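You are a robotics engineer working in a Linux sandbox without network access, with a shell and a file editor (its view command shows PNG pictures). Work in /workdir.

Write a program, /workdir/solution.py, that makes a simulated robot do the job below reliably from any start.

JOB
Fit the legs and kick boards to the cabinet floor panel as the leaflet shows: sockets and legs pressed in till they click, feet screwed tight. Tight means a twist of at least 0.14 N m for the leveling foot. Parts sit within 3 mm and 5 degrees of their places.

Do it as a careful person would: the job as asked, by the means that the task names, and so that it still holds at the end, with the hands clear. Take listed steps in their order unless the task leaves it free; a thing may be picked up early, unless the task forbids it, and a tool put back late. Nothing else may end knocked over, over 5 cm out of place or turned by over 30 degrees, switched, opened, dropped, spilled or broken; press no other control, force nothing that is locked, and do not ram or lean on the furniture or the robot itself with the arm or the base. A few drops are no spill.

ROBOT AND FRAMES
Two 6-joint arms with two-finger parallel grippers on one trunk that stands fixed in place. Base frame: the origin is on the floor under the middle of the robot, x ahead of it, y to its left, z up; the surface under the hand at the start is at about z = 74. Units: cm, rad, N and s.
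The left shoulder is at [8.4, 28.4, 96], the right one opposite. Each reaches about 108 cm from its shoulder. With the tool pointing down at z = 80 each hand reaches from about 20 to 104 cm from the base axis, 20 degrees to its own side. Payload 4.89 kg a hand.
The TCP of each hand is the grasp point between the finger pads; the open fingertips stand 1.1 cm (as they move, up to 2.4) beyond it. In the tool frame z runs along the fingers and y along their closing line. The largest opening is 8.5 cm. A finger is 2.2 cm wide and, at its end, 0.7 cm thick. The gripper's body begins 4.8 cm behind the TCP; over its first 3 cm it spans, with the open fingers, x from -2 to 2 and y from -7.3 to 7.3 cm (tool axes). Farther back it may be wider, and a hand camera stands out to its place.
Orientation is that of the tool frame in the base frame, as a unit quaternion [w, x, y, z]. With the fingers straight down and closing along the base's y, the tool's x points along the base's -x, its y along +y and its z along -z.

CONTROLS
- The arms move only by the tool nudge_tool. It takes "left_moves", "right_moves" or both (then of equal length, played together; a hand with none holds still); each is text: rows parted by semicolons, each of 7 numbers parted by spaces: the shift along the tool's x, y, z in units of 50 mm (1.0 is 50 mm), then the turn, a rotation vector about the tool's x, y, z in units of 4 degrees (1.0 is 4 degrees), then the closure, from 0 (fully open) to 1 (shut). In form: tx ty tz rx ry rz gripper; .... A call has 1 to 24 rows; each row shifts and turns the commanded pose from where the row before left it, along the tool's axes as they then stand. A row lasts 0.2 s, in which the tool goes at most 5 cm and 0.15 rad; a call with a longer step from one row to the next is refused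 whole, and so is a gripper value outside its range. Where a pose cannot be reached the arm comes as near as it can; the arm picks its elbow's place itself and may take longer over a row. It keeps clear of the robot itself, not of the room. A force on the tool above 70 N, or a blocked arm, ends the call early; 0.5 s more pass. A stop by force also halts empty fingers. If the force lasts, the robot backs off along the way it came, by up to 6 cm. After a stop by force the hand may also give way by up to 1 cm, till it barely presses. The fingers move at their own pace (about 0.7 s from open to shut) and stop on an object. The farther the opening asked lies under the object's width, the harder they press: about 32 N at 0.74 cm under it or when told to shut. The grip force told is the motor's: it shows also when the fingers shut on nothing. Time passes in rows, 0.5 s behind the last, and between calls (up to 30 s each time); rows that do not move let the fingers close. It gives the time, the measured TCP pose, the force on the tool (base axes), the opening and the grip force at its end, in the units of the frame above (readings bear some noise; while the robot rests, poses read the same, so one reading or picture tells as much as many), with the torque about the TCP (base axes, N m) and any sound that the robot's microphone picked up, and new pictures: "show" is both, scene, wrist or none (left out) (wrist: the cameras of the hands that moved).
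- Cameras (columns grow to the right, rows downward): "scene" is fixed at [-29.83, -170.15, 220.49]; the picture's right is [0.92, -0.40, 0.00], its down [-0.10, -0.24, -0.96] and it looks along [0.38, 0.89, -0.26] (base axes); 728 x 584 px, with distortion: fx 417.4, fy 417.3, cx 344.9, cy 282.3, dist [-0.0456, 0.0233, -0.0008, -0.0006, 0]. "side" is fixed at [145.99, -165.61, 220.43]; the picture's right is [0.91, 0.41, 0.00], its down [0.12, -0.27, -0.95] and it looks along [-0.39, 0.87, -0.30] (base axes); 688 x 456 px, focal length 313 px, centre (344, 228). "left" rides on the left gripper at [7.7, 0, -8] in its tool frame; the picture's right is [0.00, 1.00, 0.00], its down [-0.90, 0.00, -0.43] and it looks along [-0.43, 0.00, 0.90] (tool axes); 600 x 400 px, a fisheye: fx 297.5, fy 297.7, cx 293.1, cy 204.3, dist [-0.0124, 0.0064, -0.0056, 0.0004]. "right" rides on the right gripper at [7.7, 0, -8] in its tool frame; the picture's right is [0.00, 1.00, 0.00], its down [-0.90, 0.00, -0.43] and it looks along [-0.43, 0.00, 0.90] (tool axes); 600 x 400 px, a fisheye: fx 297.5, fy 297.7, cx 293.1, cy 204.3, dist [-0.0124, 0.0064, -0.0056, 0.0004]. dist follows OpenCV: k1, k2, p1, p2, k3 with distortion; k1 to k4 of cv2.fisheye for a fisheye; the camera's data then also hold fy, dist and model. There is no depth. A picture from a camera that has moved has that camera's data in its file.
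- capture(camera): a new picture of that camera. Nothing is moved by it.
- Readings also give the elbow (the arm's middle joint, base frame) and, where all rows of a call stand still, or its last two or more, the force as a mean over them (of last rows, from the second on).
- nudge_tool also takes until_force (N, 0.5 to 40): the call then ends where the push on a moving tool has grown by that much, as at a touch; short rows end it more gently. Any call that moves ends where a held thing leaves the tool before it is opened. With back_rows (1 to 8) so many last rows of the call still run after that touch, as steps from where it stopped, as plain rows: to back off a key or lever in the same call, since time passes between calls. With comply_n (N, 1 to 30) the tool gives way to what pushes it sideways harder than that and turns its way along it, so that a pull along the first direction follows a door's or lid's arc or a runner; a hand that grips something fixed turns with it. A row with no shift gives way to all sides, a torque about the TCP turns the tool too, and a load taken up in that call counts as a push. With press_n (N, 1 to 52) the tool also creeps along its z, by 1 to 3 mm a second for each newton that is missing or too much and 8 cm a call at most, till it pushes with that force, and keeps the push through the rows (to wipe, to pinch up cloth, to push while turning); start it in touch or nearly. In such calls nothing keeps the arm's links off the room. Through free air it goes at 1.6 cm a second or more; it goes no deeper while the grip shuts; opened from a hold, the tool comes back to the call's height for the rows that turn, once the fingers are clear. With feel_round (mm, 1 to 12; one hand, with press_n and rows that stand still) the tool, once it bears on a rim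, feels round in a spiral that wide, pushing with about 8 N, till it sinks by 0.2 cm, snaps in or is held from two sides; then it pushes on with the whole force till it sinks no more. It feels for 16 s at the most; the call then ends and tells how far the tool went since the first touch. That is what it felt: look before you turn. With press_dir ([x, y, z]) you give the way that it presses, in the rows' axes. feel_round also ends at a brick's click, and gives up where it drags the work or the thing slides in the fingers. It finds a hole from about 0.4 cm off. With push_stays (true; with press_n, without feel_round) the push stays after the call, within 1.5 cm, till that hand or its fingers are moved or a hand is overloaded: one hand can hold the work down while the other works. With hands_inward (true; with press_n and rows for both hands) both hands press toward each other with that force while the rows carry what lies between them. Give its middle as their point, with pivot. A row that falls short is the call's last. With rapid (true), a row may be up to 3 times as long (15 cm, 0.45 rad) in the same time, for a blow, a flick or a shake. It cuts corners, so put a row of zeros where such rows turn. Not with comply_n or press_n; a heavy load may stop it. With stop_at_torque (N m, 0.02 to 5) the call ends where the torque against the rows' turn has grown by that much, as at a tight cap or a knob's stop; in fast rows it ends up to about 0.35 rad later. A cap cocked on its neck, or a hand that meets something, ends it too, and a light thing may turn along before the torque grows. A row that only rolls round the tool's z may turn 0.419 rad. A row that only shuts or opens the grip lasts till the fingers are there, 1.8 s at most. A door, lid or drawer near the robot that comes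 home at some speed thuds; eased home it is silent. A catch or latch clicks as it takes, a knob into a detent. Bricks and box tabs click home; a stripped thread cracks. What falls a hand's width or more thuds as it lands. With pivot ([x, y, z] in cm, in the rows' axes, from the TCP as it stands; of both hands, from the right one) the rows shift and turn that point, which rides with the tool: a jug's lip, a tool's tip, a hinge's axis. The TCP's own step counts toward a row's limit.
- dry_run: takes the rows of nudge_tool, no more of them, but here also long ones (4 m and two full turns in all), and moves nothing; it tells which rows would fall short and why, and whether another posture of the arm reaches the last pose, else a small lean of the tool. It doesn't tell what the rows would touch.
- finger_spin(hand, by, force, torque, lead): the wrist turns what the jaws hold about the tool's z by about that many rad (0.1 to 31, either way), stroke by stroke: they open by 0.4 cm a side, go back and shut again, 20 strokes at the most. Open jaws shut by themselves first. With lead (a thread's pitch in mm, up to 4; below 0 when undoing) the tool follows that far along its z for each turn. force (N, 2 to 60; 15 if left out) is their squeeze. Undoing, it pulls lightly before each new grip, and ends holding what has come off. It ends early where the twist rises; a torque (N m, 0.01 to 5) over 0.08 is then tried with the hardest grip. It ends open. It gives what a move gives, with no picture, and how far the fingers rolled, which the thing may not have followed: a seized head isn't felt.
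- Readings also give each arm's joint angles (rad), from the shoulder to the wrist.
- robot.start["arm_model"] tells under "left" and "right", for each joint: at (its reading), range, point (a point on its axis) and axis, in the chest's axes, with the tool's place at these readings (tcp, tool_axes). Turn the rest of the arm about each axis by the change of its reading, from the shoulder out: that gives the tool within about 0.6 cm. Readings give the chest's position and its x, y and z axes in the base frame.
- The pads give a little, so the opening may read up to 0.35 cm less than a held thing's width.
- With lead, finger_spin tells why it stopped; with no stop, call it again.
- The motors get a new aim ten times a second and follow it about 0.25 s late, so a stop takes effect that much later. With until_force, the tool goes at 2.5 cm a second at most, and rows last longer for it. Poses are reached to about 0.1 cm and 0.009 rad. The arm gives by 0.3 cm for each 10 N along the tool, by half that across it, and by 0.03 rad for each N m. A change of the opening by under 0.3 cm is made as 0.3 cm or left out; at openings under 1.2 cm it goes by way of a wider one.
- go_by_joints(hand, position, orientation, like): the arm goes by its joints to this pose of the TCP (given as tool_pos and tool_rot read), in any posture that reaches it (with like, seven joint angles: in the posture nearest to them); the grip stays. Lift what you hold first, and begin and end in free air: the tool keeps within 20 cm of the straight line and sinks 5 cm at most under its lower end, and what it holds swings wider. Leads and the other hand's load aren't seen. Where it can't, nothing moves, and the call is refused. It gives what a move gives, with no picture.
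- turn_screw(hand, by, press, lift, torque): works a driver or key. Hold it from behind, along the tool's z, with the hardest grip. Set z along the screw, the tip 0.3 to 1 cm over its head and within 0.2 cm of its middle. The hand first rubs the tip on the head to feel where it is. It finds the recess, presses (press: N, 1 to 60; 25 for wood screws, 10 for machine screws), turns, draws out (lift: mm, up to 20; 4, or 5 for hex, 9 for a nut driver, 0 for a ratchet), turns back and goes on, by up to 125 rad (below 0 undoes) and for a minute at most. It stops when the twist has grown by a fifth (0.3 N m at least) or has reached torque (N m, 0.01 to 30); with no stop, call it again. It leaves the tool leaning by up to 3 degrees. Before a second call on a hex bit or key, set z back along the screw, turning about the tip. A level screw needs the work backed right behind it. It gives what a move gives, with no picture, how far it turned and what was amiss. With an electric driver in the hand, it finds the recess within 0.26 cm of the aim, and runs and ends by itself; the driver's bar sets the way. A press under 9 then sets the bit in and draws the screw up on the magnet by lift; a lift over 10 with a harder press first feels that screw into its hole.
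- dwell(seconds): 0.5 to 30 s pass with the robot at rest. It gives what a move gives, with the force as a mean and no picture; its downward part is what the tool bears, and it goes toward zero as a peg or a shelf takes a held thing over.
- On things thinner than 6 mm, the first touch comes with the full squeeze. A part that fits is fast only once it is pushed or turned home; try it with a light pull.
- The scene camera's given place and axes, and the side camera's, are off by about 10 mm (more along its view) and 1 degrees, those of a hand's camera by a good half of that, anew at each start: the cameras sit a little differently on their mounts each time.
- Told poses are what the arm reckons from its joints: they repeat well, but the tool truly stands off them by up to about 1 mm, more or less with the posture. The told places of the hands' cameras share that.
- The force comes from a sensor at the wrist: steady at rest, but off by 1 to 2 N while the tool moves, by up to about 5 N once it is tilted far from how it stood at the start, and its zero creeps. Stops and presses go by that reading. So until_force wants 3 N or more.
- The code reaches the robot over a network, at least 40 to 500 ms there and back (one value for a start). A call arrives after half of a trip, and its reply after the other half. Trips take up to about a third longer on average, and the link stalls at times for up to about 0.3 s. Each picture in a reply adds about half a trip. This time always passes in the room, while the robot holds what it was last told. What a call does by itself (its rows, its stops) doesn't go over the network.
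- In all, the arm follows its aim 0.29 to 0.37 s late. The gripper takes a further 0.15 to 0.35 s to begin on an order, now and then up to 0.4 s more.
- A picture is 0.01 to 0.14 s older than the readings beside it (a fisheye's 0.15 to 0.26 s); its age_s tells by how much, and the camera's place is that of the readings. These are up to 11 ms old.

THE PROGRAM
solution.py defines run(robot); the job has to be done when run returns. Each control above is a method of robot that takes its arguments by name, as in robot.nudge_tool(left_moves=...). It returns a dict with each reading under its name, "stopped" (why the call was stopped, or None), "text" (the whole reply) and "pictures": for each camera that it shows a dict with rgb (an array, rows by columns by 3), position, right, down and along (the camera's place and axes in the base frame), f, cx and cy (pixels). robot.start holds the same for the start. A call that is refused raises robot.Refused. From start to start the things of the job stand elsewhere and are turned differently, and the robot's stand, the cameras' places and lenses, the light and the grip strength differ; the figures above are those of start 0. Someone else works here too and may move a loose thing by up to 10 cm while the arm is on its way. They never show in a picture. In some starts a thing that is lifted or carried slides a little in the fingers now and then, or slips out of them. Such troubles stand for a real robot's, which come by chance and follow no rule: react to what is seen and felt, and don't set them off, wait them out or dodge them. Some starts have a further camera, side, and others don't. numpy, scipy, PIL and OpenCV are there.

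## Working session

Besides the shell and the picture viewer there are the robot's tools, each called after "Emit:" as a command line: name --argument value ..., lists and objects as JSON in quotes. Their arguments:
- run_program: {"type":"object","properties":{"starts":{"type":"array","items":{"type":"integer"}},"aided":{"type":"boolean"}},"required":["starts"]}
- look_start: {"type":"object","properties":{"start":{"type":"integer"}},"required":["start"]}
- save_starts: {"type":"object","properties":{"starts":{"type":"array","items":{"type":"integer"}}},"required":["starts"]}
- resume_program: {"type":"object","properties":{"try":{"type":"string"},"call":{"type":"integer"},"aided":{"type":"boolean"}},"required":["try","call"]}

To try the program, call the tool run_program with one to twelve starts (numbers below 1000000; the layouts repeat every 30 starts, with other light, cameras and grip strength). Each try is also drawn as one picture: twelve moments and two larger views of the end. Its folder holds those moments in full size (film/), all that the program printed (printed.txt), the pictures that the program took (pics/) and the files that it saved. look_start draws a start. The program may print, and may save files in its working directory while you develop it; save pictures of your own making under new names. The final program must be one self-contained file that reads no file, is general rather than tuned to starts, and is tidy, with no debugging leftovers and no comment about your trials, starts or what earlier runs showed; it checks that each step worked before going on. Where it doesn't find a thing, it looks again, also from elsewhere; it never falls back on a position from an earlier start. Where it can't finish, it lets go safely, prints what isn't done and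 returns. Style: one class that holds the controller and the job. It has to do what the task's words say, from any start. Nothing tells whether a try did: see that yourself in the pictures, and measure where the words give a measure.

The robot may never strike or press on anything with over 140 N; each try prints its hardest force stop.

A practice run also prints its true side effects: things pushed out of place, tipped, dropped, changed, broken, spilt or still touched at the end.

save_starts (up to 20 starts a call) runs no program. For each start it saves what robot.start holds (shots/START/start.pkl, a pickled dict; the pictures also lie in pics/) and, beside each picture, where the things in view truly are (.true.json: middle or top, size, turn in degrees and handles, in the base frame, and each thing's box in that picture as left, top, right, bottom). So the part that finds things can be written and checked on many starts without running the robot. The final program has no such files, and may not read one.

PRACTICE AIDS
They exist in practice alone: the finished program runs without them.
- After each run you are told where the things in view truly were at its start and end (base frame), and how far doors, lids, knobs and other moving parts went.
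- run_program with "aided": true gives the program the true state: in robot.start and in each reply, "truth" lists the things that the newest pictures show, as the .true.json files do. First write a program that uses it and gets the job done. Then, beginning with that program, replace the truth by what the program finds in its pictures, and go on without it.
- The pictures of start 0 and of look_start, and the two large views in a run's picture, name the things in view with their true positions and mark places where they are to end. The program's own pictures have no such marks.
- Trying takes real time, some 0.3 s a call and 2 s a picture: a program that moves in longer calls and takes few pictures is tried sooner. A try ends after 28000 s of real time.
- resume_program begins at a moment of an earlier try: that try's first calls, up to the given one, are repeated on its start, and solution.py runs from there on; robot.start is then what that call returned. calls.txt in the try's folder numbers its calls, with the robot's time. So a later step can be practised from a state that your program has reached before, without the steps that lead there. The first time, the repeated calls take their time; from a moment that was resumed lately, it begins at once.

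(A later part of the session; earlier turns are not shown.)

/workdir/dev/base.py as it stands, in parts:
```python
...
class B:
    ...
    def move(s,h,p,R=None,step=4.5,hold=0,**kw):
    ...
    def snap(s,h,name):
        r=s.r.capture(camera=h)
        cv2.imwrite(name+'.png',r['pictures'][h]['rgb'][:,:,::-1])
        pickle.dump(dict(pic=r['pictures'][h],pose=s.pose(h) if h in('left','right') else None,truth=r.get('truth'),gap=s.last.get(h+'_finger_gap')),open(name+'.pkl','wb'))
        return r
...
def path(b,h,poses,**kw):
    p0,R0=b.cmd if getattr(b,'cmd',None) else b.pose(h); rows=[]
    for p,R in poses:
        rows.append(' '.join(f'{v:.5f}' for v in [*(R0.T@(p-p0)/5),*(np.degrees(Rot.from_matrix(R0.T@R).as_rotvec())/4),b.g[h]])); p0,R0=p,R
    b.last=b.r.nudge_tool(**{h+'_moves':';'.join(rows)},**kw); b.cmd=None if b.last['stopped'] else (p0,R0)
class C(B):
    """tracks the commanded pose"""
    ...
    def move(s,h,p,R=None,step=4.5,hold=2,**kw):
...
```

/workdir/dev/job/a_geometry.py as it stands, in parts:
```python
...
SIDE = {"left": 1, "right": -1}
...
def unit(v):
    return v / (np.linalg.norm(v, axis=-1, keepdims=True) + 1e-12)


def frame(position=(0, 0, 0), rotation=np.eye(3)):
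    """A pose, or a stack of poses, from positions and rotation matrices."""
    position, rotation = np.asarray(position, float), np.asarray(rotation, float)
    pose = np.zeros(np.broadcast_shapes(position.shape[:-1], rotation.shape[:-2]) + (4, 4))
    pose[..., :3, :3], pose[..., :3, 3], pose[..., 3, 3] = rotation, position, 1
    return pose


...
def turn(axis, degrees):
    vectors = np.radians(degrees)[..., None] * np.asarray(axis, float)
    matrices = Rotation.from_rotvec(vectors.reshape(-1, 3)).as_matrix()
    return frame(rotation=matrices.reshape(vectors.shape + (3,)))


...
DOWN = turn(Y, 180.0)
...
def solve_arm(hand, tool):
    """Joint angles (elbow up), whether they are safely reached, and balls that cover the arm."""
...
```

View /workdir/view/a.png

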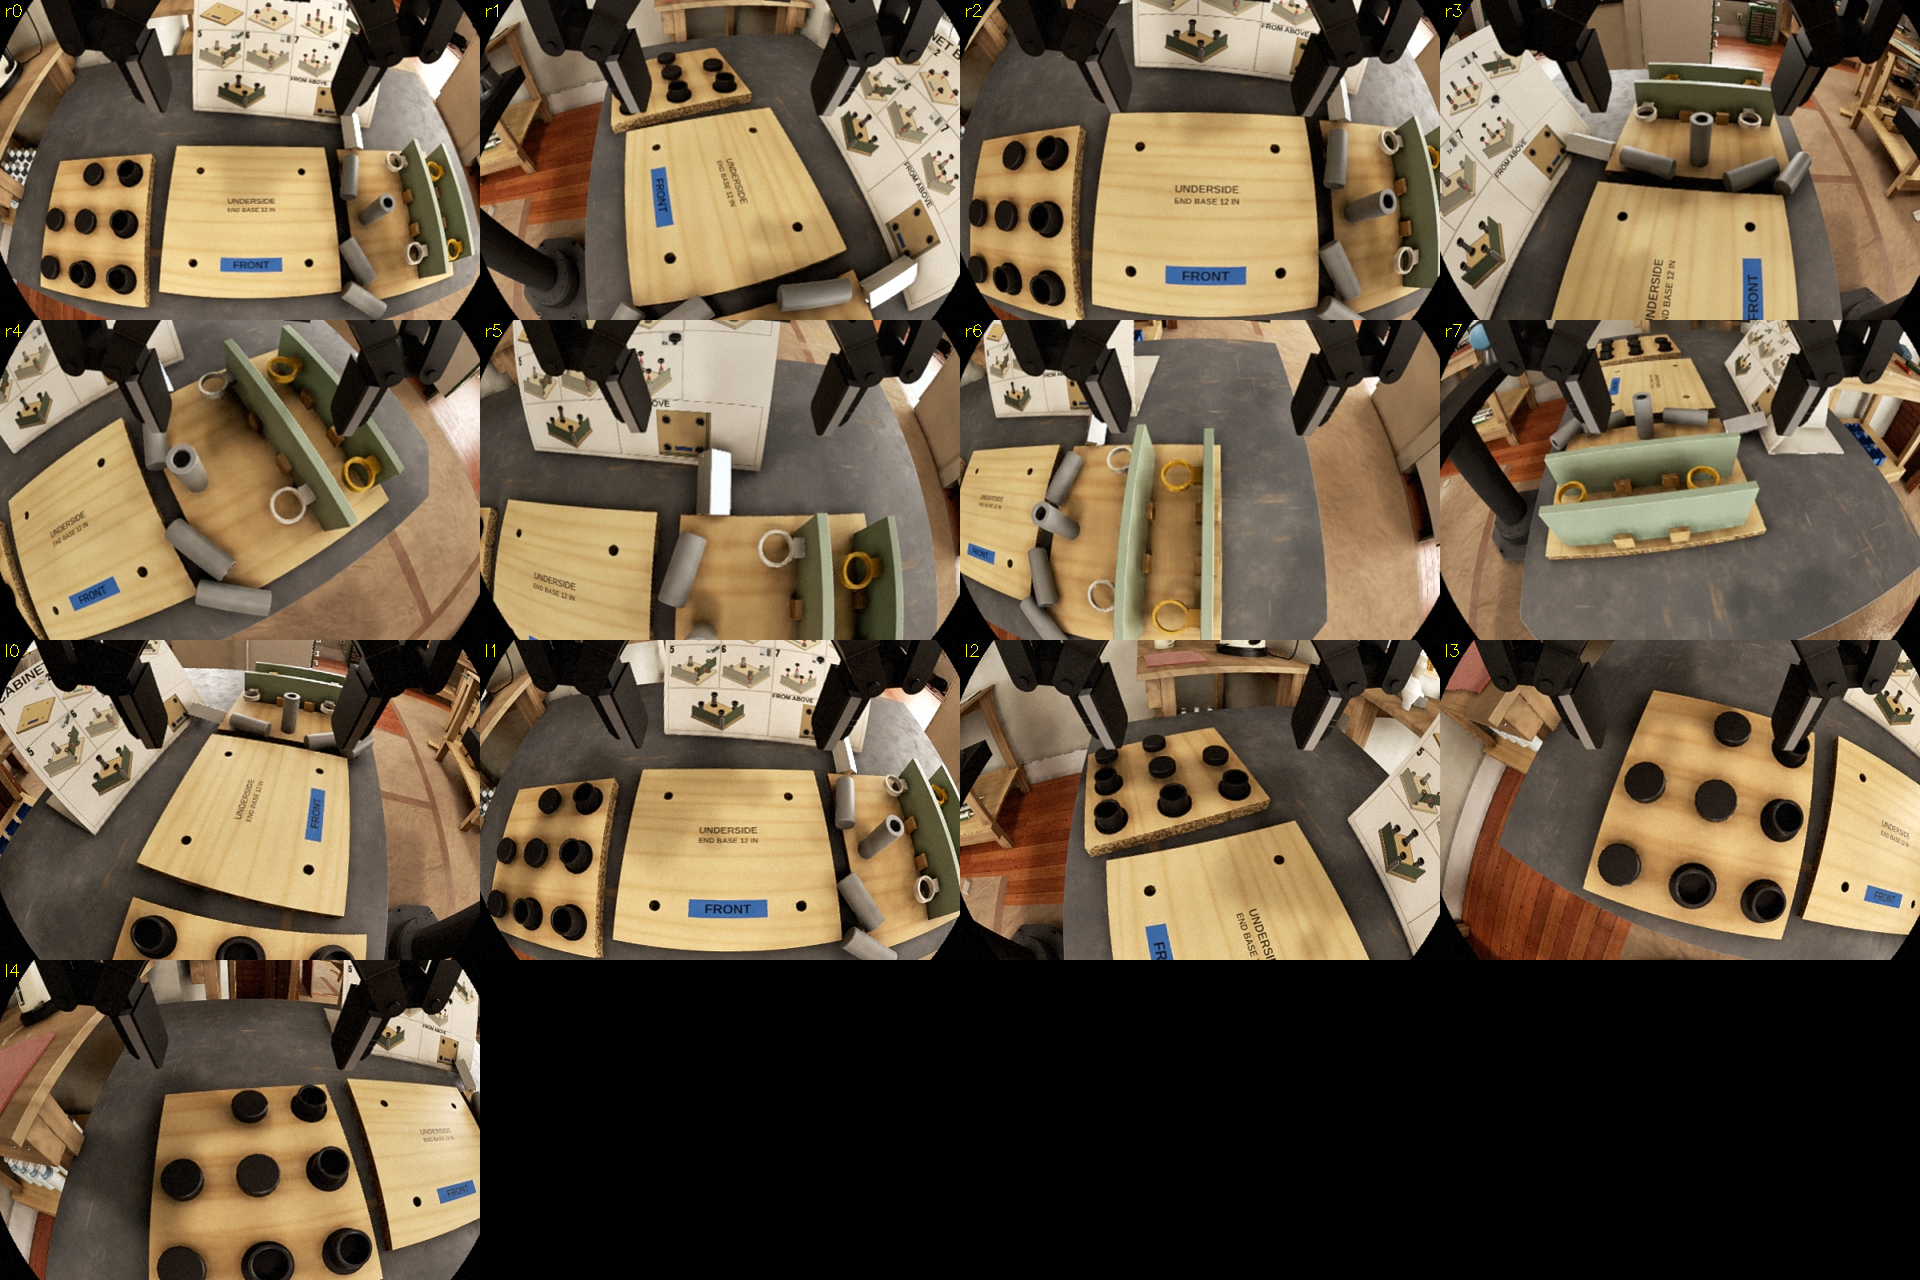

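```bash
cd /workdir && cat > solution.py <<'E'
import sys; sys.path.insert(0,'/workdir/dev')
from base import C, Rz, Ry, np
exec(open('/workdir/dev/job/a_geometry.py').read())
def run(robot):
    b=C(robot); L='left'; R='right'; b.verbose=False; b.show=lambda *a:None
    def look(h,t,dist,yaw,pitch,name):
        out=unit(np.array([t[0]-6,t[1]-42*SIDE[h],0]))
        for k in range(0,50,4):
            Rm=(turn(np.cross(out,Z),float(k))@turn(Z,float(yaw))@turn(Y,-float(pitch))@DOWN)[:3,:3]
            p=np.array([*t,75.])-Rm@(dist*np.array([-.22,0,.975])+[7.7,0,-8]); p[2]=max(p[2],94)
            s=solve_arm(h,frame(p,Rm))
            if s.reached and s.elbow>.4: break
        b.move(h,p,Rm); b.snap(h,name)
    b.move(L,[50,45,108],DOWN[:3,:3])
    look(R,[80,-8],42,0,5,'r0')
    P=np.array([t['centre'] for t in b.r.capture(camera=R)['truth'] if 'panel' in t['name']][0][:2])
    for i,(d,dist,yaw,pitch) in enumerate([((0,-4),33,75,15),((0,0),31,0,-5),((0,-12),33,-85,20),((-12,-24),30,-30,-10),((12,-24),30,0,0),((0,-42),33,0,0),((3,-42),32,80,15)]):
        look(R,P+d,dist,yaw,pitch,f'r{i+1}')
    b.move(R,[50,-45,108],DOWN[:3,:3])
    for i,(d,dist,yaw,pitch) in enumerate([((0,8),33,-75,15),((0,0),34,0,8),((0,14),33,75,20),((-12,30),29,20,-10),((-4,32),30,0,12)]):
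        look(L,P+d,dist,yaw,pitch,f'l{i}')
E
```

```text
(no output)
```

Emit:
run_program --starts '[1,2,3,5,6,7,9,10,11,15,17,18]' --aided true

```text
start 1: the program ran to its end; ended at 53 s after 29 calls; force stops 0; side effects: none; picture: runs/011_start1/film.png
truly, at the start (base frame, cm): cabinet floor panel middle [78.7, -8.8, 74.9], turned -90.0 degrees; front kick board middle [77.1, -39.4, 79.3], turned 0.0 degrees; side kick board middle [77.4, -48.2, 79.3], turned 0.0 degrees; corner connector middle [89.8, -32.7, 79.3], turned 156.0 degrees; leg socket middle [60.8, 11.8, 76.0], turned -124.0 degrees; cabinet leg middle [61.0, -24.3, 75.6], turned -122.0 degrees; leveling foot middle [77.2, 21.7, 76.5], turned -90.0 degrees; leg socket middle [77.2, 13.2, 77.1], turned -90.0 degrees; cabinet leg middle [71.4, -30.3, 79.4], turned -90.0 degrees; leveling foot middle [87.2, 21.7, 76.5], turned -90.0 degrees; leg socket middle [87.2, 13.2, 77.1], turned -90.0 degrees; cabinet leg middle [77.6, -30.3, 79.4], turned -90.0 degrees; leveling foot middle [58.6, 31.8, 76.4], turned -95.0 degrees; leg socket middle [67.2, 21.7, 77.1], turned -90.0 degrees; cabinet leg middle [83.8, -30.3, 79.4], turned -90.0 degrees; leveling foot middle [77.2, 30.2, 76.5], turned -90.0 degrees
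truly, at the end (base frame, cm): cabinet floor panel middle [78.7, -8.8, 74.9], turned -90.0 degrees; front kick board middle [77.1, -39.4, 79.3], turned 0.0 degrees; side kick board middle [77.4, -48.2, 79.3], turned 0.0 degrees; corner connector middle [89.8, -32.7, 79.3], turned 156.0 degrees; leg socket middle [60.8, 11.8, 76.0], turned -124.0 degrees; cabinet leg middle [61.0, -24.3, 75.6], turned -122.0 degrees; leveling foot middle [77.2, 21.7, 76.5], turned -90.0 degrees; leg socket middle [77.2, 13.2, 77.1], turned -90.0 degrees; cabinet leg middle [71.4, -30.3, 79.4], turned -90.0 degrees; leveling foot middle [87.2, 21.7, 76.5], turned -90.0 degrees; leg socket middle [87.2, 13.2, 77.1], turned -90.0 degrees; cabinet leg middle [77.6, -30.3, 79.4], turned -90.0 degrees; leveling foot middle [58.6, 31.8, 76.4], turned -95.0 degrees; leg socket middle [67.2, 21.7, 77.1], turned -90.0 degrees; cabinet leg middle [83.8, -30.3, 79.4], turned -90.0 degrees; leveling foot middle [77.2, 30.2, 76.5], turned -90.0 degrees

start 2: the program ran to its end; ended at 54 s after 29 calls; force stops 0; side effects: none; picture: runs/011_start2/film.png
truly, at the start (base frame, cm): cabinet floor panel middle [79.2, -9.0, 74.9], turned -94.0 degrees; front kick board middle [75.4, -39.4, 79.3], turned -4.0 degrees; side kick board middle [75.1, -48.2, 79.3], turned -4.0 degrees; corner connector middle [97.7, -30.4, 75.5], turned 93.0 degrees; leg socket middle [67.2, 13.2, 77.1], turned -90.0 degrees; cabinet leg middle [66.3, -28.6, 76.8], turned -47.0 degrees; leveling foot middle [77.2, 21.7, 76.5], turned -90.0 degrees; leg socket middle [77.2, 13.2, 77.1], turned -90.0 degrees; cabinet leg middle [61.1, -24.2, 75.6], turned -100.0 degrees; leveling foot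 middle [87.2, 21.7, 76.5], turned -90.0 degrees; leg socket middle [87.2, 13.2, 77.1], turned -90.0 degrees; cabinet leg middle [71.7, -30.3, 76.8], turned -73.0 degrees; leveling foot middle [67.2, 30.2, 76.5], turned -90.0 degrees; leg socket middle [60.7, 22.7, 76.0], turned -46.0 degrees; cabinet leg middle [86.1, -31.9, 76.8], turned -165.0 degrees; leveling foot middle [77.2, 30.2, 76.5], turned -90.0 degrees
truly, at the end (base frame, cm): cabinet floor panel middle [79.2, -9.0, 74.9], turned -94.0 degrees; front kick board middle [75.4, -39.4, 79.3], turned -4.0 degrees; side kick board middle [75.1, -48.2, 79.3], turned -4.0 degrees; corner connector middle [97.7, -30.4, 75.5], turned 93.0 degrees; leg socket middle [67.2, 13.2, 77.1], turned -90.0 degrees; cabinet leg middle [66.3, -28.6, 76.8], turned -47.0 degrees; leveling foot middle [77.2, 21.7, 76.5], turned -90.0 degrees; leg socket middle [77.2, 13.2, 77.1], turned -90.0 degrees; cabinet leg middle [61.1, -24.2, 75.6], turned -100.0 degrees; leveling foot middle [87.2, 21.7, 76.5], turned -90.0 degrees; leg socket middle [87.2, 13.2, 77.1], turned -90.0 degrees; cabinet leg middle [71.7, -30.3, 76.8], turned -73.0 degrees; leveling foot middle [67.2, 30.2, 76.5], turned -90.0 degrees; leg socket middle [60.7, 22.7, 76.0], turned -46.0 degrees; cabinet leg middle [86.1, -31.9, 76.8], turned -165.0 degrees; leveling foot middle [77.2, 30.2, 76.5], turned -90.0 degrees

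start 3: the program ran to its end; ended at 48 s after 29 calls; force stops 0; side effects: none; picture: runs/011_start3/film.png
truly, at the start (base frame, cm): cabinet floor panel middle [83.3, -7.9, 74.9], turned -93.0 degrees; front kick board middle [82.0, -39.4, 79.3], turned 0.0 degrees; side kick board middle [82.3, -48.2, 79.3], turned 0.0 degrees; corner connector middle [102.6, -28.7, 75.5], turned -88.0 degrees; leg socket middle [65.9, 16.5, 76.1], turned 173.0 degrees; cabinet leg middle [64.3, -33.4, 76.1], turned -118.0 degrees; leveling foot middle [82.3, 22.7, 76.5], turned -92.0 degrees; leg socket middle [82.0, 14.2, 77.1], turned -92.0 degrees; cabinet leg middle [76.4, -30.3, 79.4], turned -90.0 degrees; leveling foot middle [92.3, 22.4, 76.5], turned -92.0 degrees; leg socket middle [92.0, 13.9, 77.1], turned -92.0 degrees; cabinet leg middle [71.4, -29.0, 76.8], turned 22.0 degrees; leveling foot middle [72.5, 31.5, 76.5], turned -92.0 degrees; leg socket middle [72.3, 23.0, 77.1], turned -92.0 degrees; cabinet leg middle [88.8, -30.3, 79.4], turned -90.0 degrees; leveling foot middle [82.5, 31.2, 76.5], turned -92.0 degrees
truly, at the end (base frame, cm): cabinet floor panel middle [83.3, -7.9, 74.9], turned -93.0 degrees; front kick board middle [82.0, -39.4, 79.3], turned 0.0 degrees; side kick board middle [82.3, -48.2, 79.3], turned 0.0 degrees; corner connector middle [102.6, -28.7, 75.5], turned -88.0 degrees; leg socket middle [65.9, 16.5, 76.1], turned 173.0 degrees; cabinet leg middle [64.3, -33.4, 76.1], turned -118.0 degrees; leveling foot middle [82.3, 22.7, 76.5], turned -92.0 degrees; leg socket middle [82.0, 14.2, 77.1], turned -92.0 degrees; cabinet leg middle [76.4, -30.3, 79.4], turned -90.0 degrees; leveling foot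 middle [92.3, 22.4, 76.5], turned -92.0 degrees; leg socket middle [92.0, 13.9, 77.1], turned -92.0 degrees; cabinet leg middle [71.4, -29.0, 76.8], turned 22.0 degrees; leveling foot middle [72.5, 31.5, 76.5], turned -92.0 degrees; leg socket middle [72.3, 23.0, 77.1], turned -92.0 degrees; cabinet leg middle [88.8, -30.3, 79.4], turned -90.0 degrees; leveling foot middle [82.5, 31.2, 76.5], turned -92.0 degrees

start 5: the program ran to its end; ended at 46 s after 29 calls; force stops 0; side effects: none; picture: runs/011_start5/film.png
truly, at the start (base frame, cm): cabinet floor panel middle [83.3, 2.0, 74.9], turned -89.0 degrees; front kick board middle [75.4, -31.0, 79.3], turned 6.0 degrees; side kick board middle [76.6, -39.7, 79.3], turned 6.0 degrees; corner connector middle [89.5, -21.0, 79.3], turned -44.0 degrees; leg socket middle [67.2, 23.2, 77.1], turned -90.0 degrees; cabinet leg middle [60.1, -20.8, 76.8], turned -103.0 degrees; leveling foot middle [77.2, 31.7, 76.5], turned -90.0 degrees; leg socket middle [77.2, 23.2, 77.1], turned -90.0 degrees; cabinet leg middle [69.2, -20.7, 76.8], turned -75.0 degrees; leveling foot middle [87.2, 31.7, 76.5], turned -90.0 degrees; leg socket middle [87.2, 23.2, 77.1], turned -90.0 degrees; cabinet leg middle [75.1, -21.9, 79.4], turned -84.0 degrees; leveling foot middle [60.3, 39.9, 75.9], turned 145.0 degrees; leg socket middle [67.2, 31.7, 77.1], turned -90.0 degrees; cabinet leg middle [81.4, -19.7, 76.8], turned -117.0 degrees; leveling foot middle [77.2, 40.2, 76.5], turned -90.0 degrees
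truly, at the end (base frame, cm): cabinet floor panel middle [83.3, 2.0, 74.9], turned -89.0 degrees; front kick board middle [75.4, -31.0, 79.3], turned 6.0 degrees; side kick board middle [76.6, -39.7, 79.3], turned 6.0 degrees; corner connector middle [89.5, -21.0, 79.3], turned -44.0 degrees; leg socket middle [67.2, 23.2, 77.1], turned -90.0 degrees; cabinet leg middle [60.1, -20.8, 76.8], turned -103.0 degrees; leveling foot middle [77.2, 31.7, 76.5], turned -90.0 degrees; leg socket middle [77.2, 23.2, 77.1], turned -90.0 degrees; cabinet leg middle [69.2, -20.7, 76.8], turned -75.0 degrees; leveling foot middle [87.2, 31.7, 76.5], turned -90.0 degrees; leg socket middle [87.2, 23.2, 77.1], turned -90.0 degrees; cabinet leg middle [75.1, -21.9, 79.4], turned -84.0 degrees; leveling foot middle [60.3, 39.9, 75.9], turned 145.0 degrees; leg socket middle [67.2, 31.7, 77.1], turned -90.0 degrees; cabinet leg middle [81.4, -19.7, 76.8], turned -117.0 degrees; leveling foot middle [77.2, 40.2, 76.5], turned -90.0 degrees

start 6: the program ran to its end; ended at 51 s after 29 calls; force stops 0; side effects: none; picture: runs/011_start6/film.png
truly, at the start (base frame, cm): cabinet floor panel middle [78.0, -3.6, 74.9], turned -90.0 degrees; front kick board middle [77.0, -34.4, 79.3], turned 0.0 degrees; side kick board middle [77.3, -43.2, 79.3], turned 0.0 degrees; corner connector middle [95.7, -29.8, 75.5], turned 162.0 degrees; leg socket middle [67.8, 18.0, 77.1], turned -85.0 degrees; cabinet leg middle [59.1, -27.9, 76.1], turned -141.0 degrees; leveling foot middle [77.0, 27.3, 76.5], turned -85.0 degrees; leg socket middle [77.7, 18.8, 77.1], turned -85.0 degrees; cabinet leg middle [82.5, -25.9, 76.8], turned -16.0 degrees; leveling foot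 middle [86.9, 28.2, 76.5], turned -85.0 degrees; leg socket middle [87.7, 19.7, 77.1], turned -85.0 degrees; cabinet leg middle [77.6, -25.3, 79.4], turned -90.0 degrees; leveling foot middle [66.3, 34.9, 76.5], turned -85.0 degrees; leg socket middle [60.6, 27.2, 76.0], turned 124.0 degrees; cabinet leg middle [65.4, -22.3, 76.8], turned -78.0 degrees; leveling foot middle [76.2, 35.8, 76.5], turned -85.0 degrees
truly, at the end (base frame, cm): cabinet floor panel middle [78.0, -3.6, 74.9], turned -90.0 degrees; front kick board middle [77.0, -34.4, 79.3], turned 0.0 degrees; side kick board middle [77.3, -43.2, 79.3], turned 0.0 degrees; corner connector middle [95.7, -29.8, 75.5], turned 162.0 degrees; leg socket middle [67.8, 18.0, 77.1], turned -85.0 degrees; cabinet leg middle [59.1, -27.9, 76.1], turned -141.0 degrees; leveling foot middle [77.0, 27.3, 76.5], turned -85.0 degrees; leg socket middle [77.7, 18.8, 77.1], turned -85.0 degrees; cabinet leg middle [82.5, -25.9, 76.8], turned -16.0 degrees; leveling foot middle [86.9, 28.2, 76.5], turned -85.0 degrees; leg socket middle [87.7, 19.7, 77.1], turned -85.0 degrees; cabinet leg middle [77.6, -25.3, 79.4], turned -90.0 degrees; leveling foot middle [66.3, 34.9, 76.5], turned -85.0 degrees; leg socket middle [60.6, 27.2, 76.0], turned 124.0 degrees; cabinet leg middle [65.4, -22.3, 76.8], turned -78.0 degrees; leveling foot middle [76.2, 35.8, 76.5], turned -85.0 degrees

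start 7: the program ran to its end; ended at 44 s after 29 calls; force stops 0; side effects: none; picture: runs/011_start7/film.png
truly, at the start (base frame, cm): cabinet floor panel middle [79.7, -8.4, 74.9], turned -89.0 degrees; front kick board middle [75.6, -41.0, 79.3], turned -5.0 degrees; side kick board middle [85.4, -55.3, 79.3], turned 162.0 degrees; corner connector middle [89.6, -33.0, 79.3], turned -95.0 degrees; leg socket middle [64.4, 12.7, 77.1], turned -90.0 degrees; cabinet leg middle [59.0, -26.1, 75.6], turned 180.0 degrees; leveling foot middle [74.5, 21.1, 76.5], turned -90.0 degrees; leg socket middle [74.4, 12.6, 77.1], turned -90.0 degrees; cabinet leg middle [67.7, -33.7, 76.8], turned -121.0 degrees; leveling foot middle [84.5, 21.0, 76.5], turned -90.0 degrees; leg socket middle [84.4, 12.5, 77.1], turned -90.0 degrees; cabinet leg middle [71.6, -28.6, 76.8], turned -130.0 degrees; leveling foot middle [64.6, 29.7, 76.5], turned -90.0 degrees; leg socket middle [64.5, 21.2, 77.1], turned -90.0 degrees; cabinet leg middle [78.3, -33.7, 76.8], turned -17.0 degrees; leveling foot middle [74.6, 29.6, 76.5], turned -90.0 degrees
truly, at the end (base frame, cm): cabinet floor panel middle [79.7, -8.4, 74.9], turned -89.0 degrees; front kick board middle [75.6, -41.0, 79.3], turned -5.0 degrees; side kick board middle [85.4, -55.3, 79.3], turned 162.0 degrees; corner connector middle [89.6, -33.0, 79.3], turned -95.0 degrees; leg socket middle [64.4, 12.7, 77.1], turned -90.0 degrees; cabinet leg middle [59.0, -26.1, 75.6], turned 180.0 degrees; leveling foot middle [74.5, 21.1, 76.5], turned -90.0 degrees; leg socket middle [74.4, 12.6, 77.1], turned -90.0 degrees; cabinet leg middle [67.7, -33.7, 76.8], turned -121.0 degrees; leveling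 foot middle [84.5, 21.0, 76.5], turned -90.0 degrees; leg socket middle [84.4, 12.5, 77.1], turned -90.0 degrees; cabinet leg middle [71.6, -28.6, 76.8], turned -130.0 degrees; leveling foot middle [64.6, 29.7, 76.5], turned -90.0 degrees; leg socket middle [64.5, 21.2, 77.1], turned -90.0 degrees; cabinet leg middle [78.3, -33.7, 76.8], turned -17.0 degrees; leveling foot middle [74.6, 29.6, 76.5], turned -90.0 degrees

start 9: the program ran to its end; ended at 43 s after 29 calls; force stops 0; side effects: none; picture: runs/011_start9/film.png
truly, at the start (base frame, cm): cabinet floor panel middle [78.7, -3.8, 74.9], turned -90.0 degrees; front kick board middle [76.2, -33.9, 79.3], turned -1.0 degrees; side kick board middle [84.8, -53.5, 76.3], turned -161.0 degrees; corner connector middle [98.5, -25.6, 75.3], turned -88.0 degrees; leg socket middle [67.8, 17.7, 77.1], turned -78.0 degrees; cabinet leg middle [64.6, -24.6, 79.4], turned -91.0 degrees; leveling foot middle [75.9, 28.1, 76.5], turned -78.0 degrees; leg socket middle [77.6, 19.8, 77.1], turned -78.0 degrees; cabinet leg middle [70.8, -24.7, 79.4], turned -91.0 degrees; leveling foot middle [85.7, 30.2, 76.5], turned -78.0 degrees; leg socket middle [87.4, 21.8, 77.1], turned -78.0 degrees; cabinet leg middle [77.0, -24.8, 79.4], turned -91.0 degrees; leveling foot middle [64.3, 34.4, 76.5], turned -78.0 degrees; leg socket middle [66.1, 26.0, 77.1], turned -78.0 degrees; cabinet leg middle [67.1, -41.4, 76.8], turned -175.0 degrees; leveling foot middle [74.1, 36.4, 76.5], turned -78.0 degrees
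truly, at the end (base frame, cm): cabinet floor panel middle [78.7, -3.8, 74.9], turned -90.0 degrees; front kick board middle [76.2, -33.9, 79.3], turned -1.0 degrees; side kick board middle [84.8, -53.5, 76.3], turned -161.0 degrees; corner connector middle [98.5, -25.6, 75.3], turned -88.0 degrees; leg socket middle [67.8, 17.7, 77.1], turned -78.0 degrees; cabinet leg middle [64.6, -24.6, 79.4], turned -91.0 degrees; leveling foot middle [75.9, 28.1, 76.5], turned -78.0 degrees; leg socket middle [77.6, 19.8, 77.1], turned -78.0 degrees; cabinet leg middle [70.8, -24.7, 79.4], turned -91.0 degrees; leveling foot middle [85.7, 30.2, 76.5], turned -78.0 degrees; leg socket middle [87.4, 21.8, 77.1], turned -78.0 degrees; cabinet leg middle [77.0, -24.8, 79.4], turned -91.0 degrees; leveling foot middle [64.3, 34.4, 76.5], turned -78.0 degrees; leg socket middle [66.1, 26.0, 77.1], turned -78.0 degrees; cabinet leg middle [67.1, -41.4, 76.8], turned -175.0 degrees; leveling foot middle [74.1, 36.4, 76.5], turned -78.0 degrees

start 10: the program ran to its end; ended at 56 s after 29 calls; force stops 0; side effects: none; picture: runs/011_start10/film.png
truly, at the start (base frame, cm): cabinet floor panel middle [80.7, -8.3, 74.9], turned -92.0 degrees; front kick board middle [76.6, -42.0, 79.3], turned -4.0 degrees; side kick board middle [76.3, -50.8, 79.3], turned -4.0 degrees; corner connector middle [99.6, -41.1, 75.3], turned -87.0 degrees; leg socket middle [64.0, 13.7, 77.1], turned -91.0 degrees; cabinet leg middle [65.4, -32.1, 79.4], turned -94.0 degrees; leveling foot middle [74.1, 22.1, 76.5], turned -91.0 degrees; leg socket middle [74.0, 13.6, 77.1], turned -91.0 degrees; cabinet leg middle [70.9, -33.8, 76.8], turned -90.0 degrees; leveling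 foot middle [84.1, 22.0, 76.5], turned -91.0 degrees; leg socket middle [84.0, 13.5, 77.1], turned -91.0 degrees; cabinet leg middle [76.2, -31.2, 76.8], turned 78.0 degrees; leveling foot middle [64.2, 30.7, 76.5], turned -91.0 degrees; leg socket middle [64.1, 22.2, 77.1], turned -91.0 degrees; cabinet leg middle [87.6, -33.3, 76.8], turned -126.0 degrees; leveling foot middle [74.2, 30.6, 76.5], turned -91.0 degrees
truly, at the end (base frame, cm): cabinet floor panel middle [80.7, -8.3, 74.9], turned -92.0 degrees; front kick board middle [76.6, -42.0, 79.3], turned -4.0 degrees; side kick board middle [76.3, -50.8, 79.3], turned -4.0 degrees; corner connector middle [99.6, -41.1, 75.3], turned -87.0 degrees; leg socket middle [64.0, 13.7, 77.1], turned -91.0 degrees; cabinet leg middle [65.4, -32.1, 79.4], turned -94.0 degrees; leveling foot middle [74.1, 22.1, 76.5], turned -91.0 degrees; leg socket middle [74.0, 13.6, 77.1], turned -91.0 degrees; cabinet leg middle [70.9, -33.8, 76.8], turned -90.0 degrees; leveling foot middle [84.1, 22.0, 76.5], turned -91.0 degrees; leg socket middle [84.0, 13.5, 77.1], turned -91.0 degrees; cabinet leg middle [76.2, -31.2, 76.8], turned 78.0 degrees; leveling foot middle [64.2, 30.7, 76.5], turned -91.0 degrees; leg socket middle [64.1, 22.2, 77.1], turned -91.0 degrees; cabinet leg middle [87.6, -33.3, 76.8], turned -126.0 degrees; leveling foot middle [74.2, 30.6, 76.5], turned -91.0 degrees

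start 11: the program ran to its end; ended at 54 s after 29 calls; force stops 0; side effects: none; picture: runs/011_start11/film.png
truly, at the start (base frame, cm): cabinet floor panel middle [78.3, -7.0, 74.9], turned -173.0 degrees; front kick board middle [78.3, -41.3, 79.3], turned 5.0 degrees; side kick board middle [79.4, -50.1, 79.3], turned 5.0 degrees; corner connector middle [92.3, -33.2, 79.3], turned 34.0 degrees; leg socket middle [65.5, 14.4, 77.1], turned -88.0 degrees; cabinet leg middle [64.3, -32.9, 76.8], turned -59.0 degrees; leveling foot middle [75.2, 23.2, 76.5], turned -88.0 degrees; leg socket middle [75.5, 14.7, 77.1], turned -88.0 degrees; cabinet leg middle [75.0, -34.0, 76.8], turned 40.0 degrees; leveling foot middle [85.2, 23.5, 76.5], turned -88.0 degrees; leg socket middle [85.5, 15.0, 77.1], turned -88.0 degrees; cabinet leg middle [75.5, -28.0, 76.5], turned 135.0 degrees; leveling foot middle [65.0, 31.4, 76.5], turned -88.0 degrees; leg socket middle [65.2, 22.9, 77.1], turned -88.0 degrees; cabinet leg middle [80.8, -33.8, 76.8], turned 170.0 degrees; leveling foot middle [75.0, 31.7, 76.5], turned -88.0 degrees
truly, at the end (base frame, cm): cabinet floor panel middle [78.3, -7.0, 74.9], turned -173.0 degrees; front kick board middle [78.3, -41.3, 79.3], turned 5.0 degrees; side kick board middle [79.4, -50.1, 79.3], turned 5.0 degrees; corner connector middle [92.3, -33.2, 79.3], turned 34.0 degrees; leg socket middle [65.5, 14.4, 77.1], turned -88.0 degrees; cabinet leg middle [64.3, -32.9, 76.8], turned -59.0 degrees; leveling foot middle [75.2, 23.2, 76.5], turned -88.0 degrees; leg socket middle [75.5, 14.7, 77.1], turned -88.0 degrees; cabinet leg middle [75.0, -34.0, 76.8], turned 40.0 degrees; leveling foot middle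 [85.2, 23.5, 76.5], turned -88.0 degrees; leg socket middle [85.5, 15.0, 77.1], turned -88.0 degrees; cabinet leg middle [75.5, -28.0, 76.5], turned 135.0 degrees; leveling foot middle [65.0, 31.4, 76.5], turned -88.0 degrees; leg socket middle [65.2, 22.9, 77.1], turned -88.0 degrees; cabinet leg middle [80.8, -33.8, 76.8], turned 170.0 degrees; leveling foot middle [75.0, 31.7, 76.5], turned -88.0 degrees

start 15: the program ran to its end; ended at 51 s after 29 calls; force stops 0; side effects: none; picture: runs/011_start15/film.png
truly, at the start (base frame, cm): cabinet floor panel middle [88.7, -13.8, 74.9], turned -90.0 degrees; front kick board middle [85.8, -46.3, 79.3], turned -6.0 degrees; side kick board middle [85.2, -55.1, 79.3], turned -6.0 degrees; corner connector middle [99.4, -36.4, 79.3], turned 165.0 degrees; leg socket middle [75.0, 7.3, 77.1], turned -89.0 degrees; cabinet leg middle [76.2, -37.7, 76.8], turned 74.0 degrees; leveling foot middle [84.9, 16.0, 76.5], turned -89.0 degrees; leg socket middle [85.0, 7.5, 77.1], turned -89.0 degrees; cabinet leg middle [81.2, -36.7, 79.4], turned -96.0 degrees; leveling foot middle [94.9, 16.2, 76.5], turned -89.0 degrees; leg socket middle [95.0, 7.7, 77.1], turned -89.0 degrees; cabinet leg middle [86.4, -35.6, 76.8], turned 108.0 degrees; leveling foot middle [74.7, 24.3, 76.5], turned -89.0 degrees; leg socket middle [74.9, 15.8, 77.1], turned -89.0 degrees; cabinet leg middle [93.5, -38.0, 79.4], turned -96.0 degrees; leveling foot middle [84.7, 24.5, 76.5], turned -89.0 degrees
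truly, at the end (base frame, cm): cabinet floor panel middle [88.7, -13.8, 74.9], turned -90.0 degrees; front kick board middle [85.8, -46.3, 79.3], turned -6.0 degrees; side kick board middle [85.2, -55.1, 79.3], turned -6.0 degrees; corner connector middle [99.4, -36.4, 79.3], turned 165.0 degrees; leg socket middle [75.0, 7.3, 77.1], turned -89.0 degrees; cabinet leg middle [76.2, -37.7, 76.8], turned 74.0 degrees; leveling foot middle [84.9, 16.0, 76.5], turned -89.0 degrees; leg socket middle [85.0, 7.5, 77.1], turned -89.0 degrees; cabinet leg middle [81.2, -36.7, 79.4], turned -96.0 degrees; leveling foot middle [94.9, 16.2, 76.5], turned -89.0 degrees; leg socket middle [95.0, 7.7, 77.1], turned -89.0 degrees; cabinet leg middle [86.4, -35.6, 76.8], turned 108.0 degrees; leveling foot middle [74.7, 24.3, 76.5], turned -89.0 degrees; leg socket middle [74.9, 15.8, 77.1], turned -89.0 degrees; cabinet leg middle [93.5, -38.0, 79.4], turned -96.0 degrees; leveling foot middle [84.7, 24.5, 76.5], turned -89.0 degrees

start 17: the program ran to its end; ended at 45 s after 29 calls; force stops 0; side effects: none; picture: runs/011_start17/film.png
truly, at the start (base frame, cm): cabinet floor panel middle [77.4, -8.9, 74.9], turned -90.0 degrees; front kick board middle [75.9, -39.5, 79.3], turned 0.0 degrees; side kick board middle [86.0, -51.6, 78.1], turned -1.0 degrees; corner connector middle [89.9, -28.5, 79.3], turned 92.0 degrees; leg socket middle [66.6, 14.4, 77.1], turned -93.0 degrees; cabinet leg middle [61.4, -28.7, 76.8], turned -140.0 degrees; leveling foot middle [77.0, 22.4, 76.5], turned -93.0 degrees; leg socket middle [76.5, 13.9, 77.1], turned -93.0 degrees; cabinet leg middle [70.2, -30.4, 79.4], turned -90.0 degrees; leveling foot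 middle [87.0, 21.9, 76.5], turned -93.0 degrees; leg socket middle [86.5, 13.4, 77.1], turned -93.0 degrees; cabinet leg middle [58.3, -21.6, 75.6], turned 118.0 degrees; leveling foot middle [67.4, 31.4, 76.5], turned -93.0 degrees; leg socket middle [60.7, 22.1, 76.1], turned -102.0 degrees; cabinet leg middle [82.6, -27.9, 76.8], turned 28.0 degrees; leveling foot middle [77.4, 30.9, 76.5], turned -93.0 degrees
truly, at the end (base frame, cm): cabinet floor panel middle [77.4, -8.9, 74.9], turned -90.0 degrees; front kick board middle [75.9, -39.5, 79.3], turned 0.0 degrees; side kick board middle [86.0, -51.6, 78.1], turned -1.0 degrees; corner connector middle [89.9, -28.5, 79.3], turned 92.0 degrees; leg socket middle [66.6, 14.4, 77.1], turned -93.0 degrees; cabinet leg middle [61.4, -28.7, 76.8], turned -140.0 degrees; leveling foot middle [77.0, 22.4, 76.5], turned -93.0 degrees; leg socket middle [76.5, 13.9, 77.1], turned -93.0 degrees; cabinet leg middle [70.2, -30.4, 79.4], turned -90.0 degrees; leveling foot middle [87.0, 21.9, 76.5], turned -93.0 degrees; leg socket middle [86.5, 13.4, 77.1], turned -93.0 degrees; cabinet leg middle [58.3, -21.6, 75.6], turned 118.0 degrees; leveling foot middle [67.4, 31.4, 76.5], turned -93.0 degrees; leg socket middle [60.7, 22.1, 76.1], turned -102.0 degrees; cabinet leg middle [82.6, -27.9, 76.8], turned 28.0 degrees; leveling foot middle [77.4, 30.9, 76.5], turned -93.0 degrees

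start 18: the program ran to its end; ended at 45 s after 29 calls; force stops 0; side effects: none; picture: runs/011_start18/film.png
truly, at the start (base frame, cm): cabinet floor panel middle [83.7, -8.8, 74.9], turned -90.0 degrees; front kick board middle [80.8, -39.6, 79.3], turned -3.0 degrees; side kick board middle [80.6, -48.4, 79.3], turned -3.0 degrees; corner connector middle [100.8, -31.5, 78.2], turned -68.0 degrees; leg socket middle [71.9, 15.4, 77.1], turned -96.0 degrees; cabinet leg middle [68.9, -32.5, 76.8], turned 7.0 degrees; leveling foot middle [82.7, 22.9, 76.5], turned -96.0 degrees; leg socket middle [81.9, 14.5, 77.1], turned -96.0 degrees; cabinet leg middle [75.6, -30.2, 79.4], turned -93.0 degrees; leveling foot middle [92.6, 21.9, 76.5], turned -96.0 degrees; leg socket middle [91.8, 13.5, 77.1], turned -96.0 degrees; cabinet leg middle [83.5, -31.4, 76.8], turned -156.0 degrees; leveling foot middle [66.6, 27.7, 75.7], turned 30.0 degrees; leg socket middle [64.9, 19.0, 76.0], turned 89.0 degrees; cabinet leg middle [91.4, -27.7, 76.8], turned 64.0 degrees; leveling foot middle [83.5, 31.4, 76.5], turned -96.0 degrees
truly, at the end (base frame, cm): cabinet floor panel middle [83.7, -8.8, 74.9], turned -90.0 degrees; front kick board middle [80.8, -39.6, 79.3], turned -3.0 degrees; side kick board middle [80.6, -48.4, 79.3], turned -3.0 degrees; corner connector middle [100.8, -31.5, 78.2], turned -68.0 degrees; leg socket middle [71.9, 15.4, 77.1], turned -96.0 degrees; cabinet leg middle [68.9, -32.5, 76.8], turned 7.0 degrees; leveling foot middle [82.7, 22.9, 76.5], turned -96.0 degrees; leg socket middle [81.9, 14.5, 77.1], turned -96.0 degrees; cabinet leg middle [75.6, -30.2, 79.4], turned -93.0 degrees; leveling foot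 middle [92.6, 21.9, 76.5], turned -96.0 degrees; leg socket middle [91.8, 13.5, 77.1], turned -96.0 degrees; cabinet leg middle [83.5, -31.4, 76.8], turned -156.0 degrees; leveling foot middle [66.6, 27.7, 75.7], turned 30.0 degrees; leg socket middle [64.9, 19.0, 76.0], turned 89.0 degrees; cabinet leg middle [91.4, -27.7, 76.8], turned 64.0 degrees; leveling foot middle [83.5, 31.4, 76.5], turned -96.0 degrees
```

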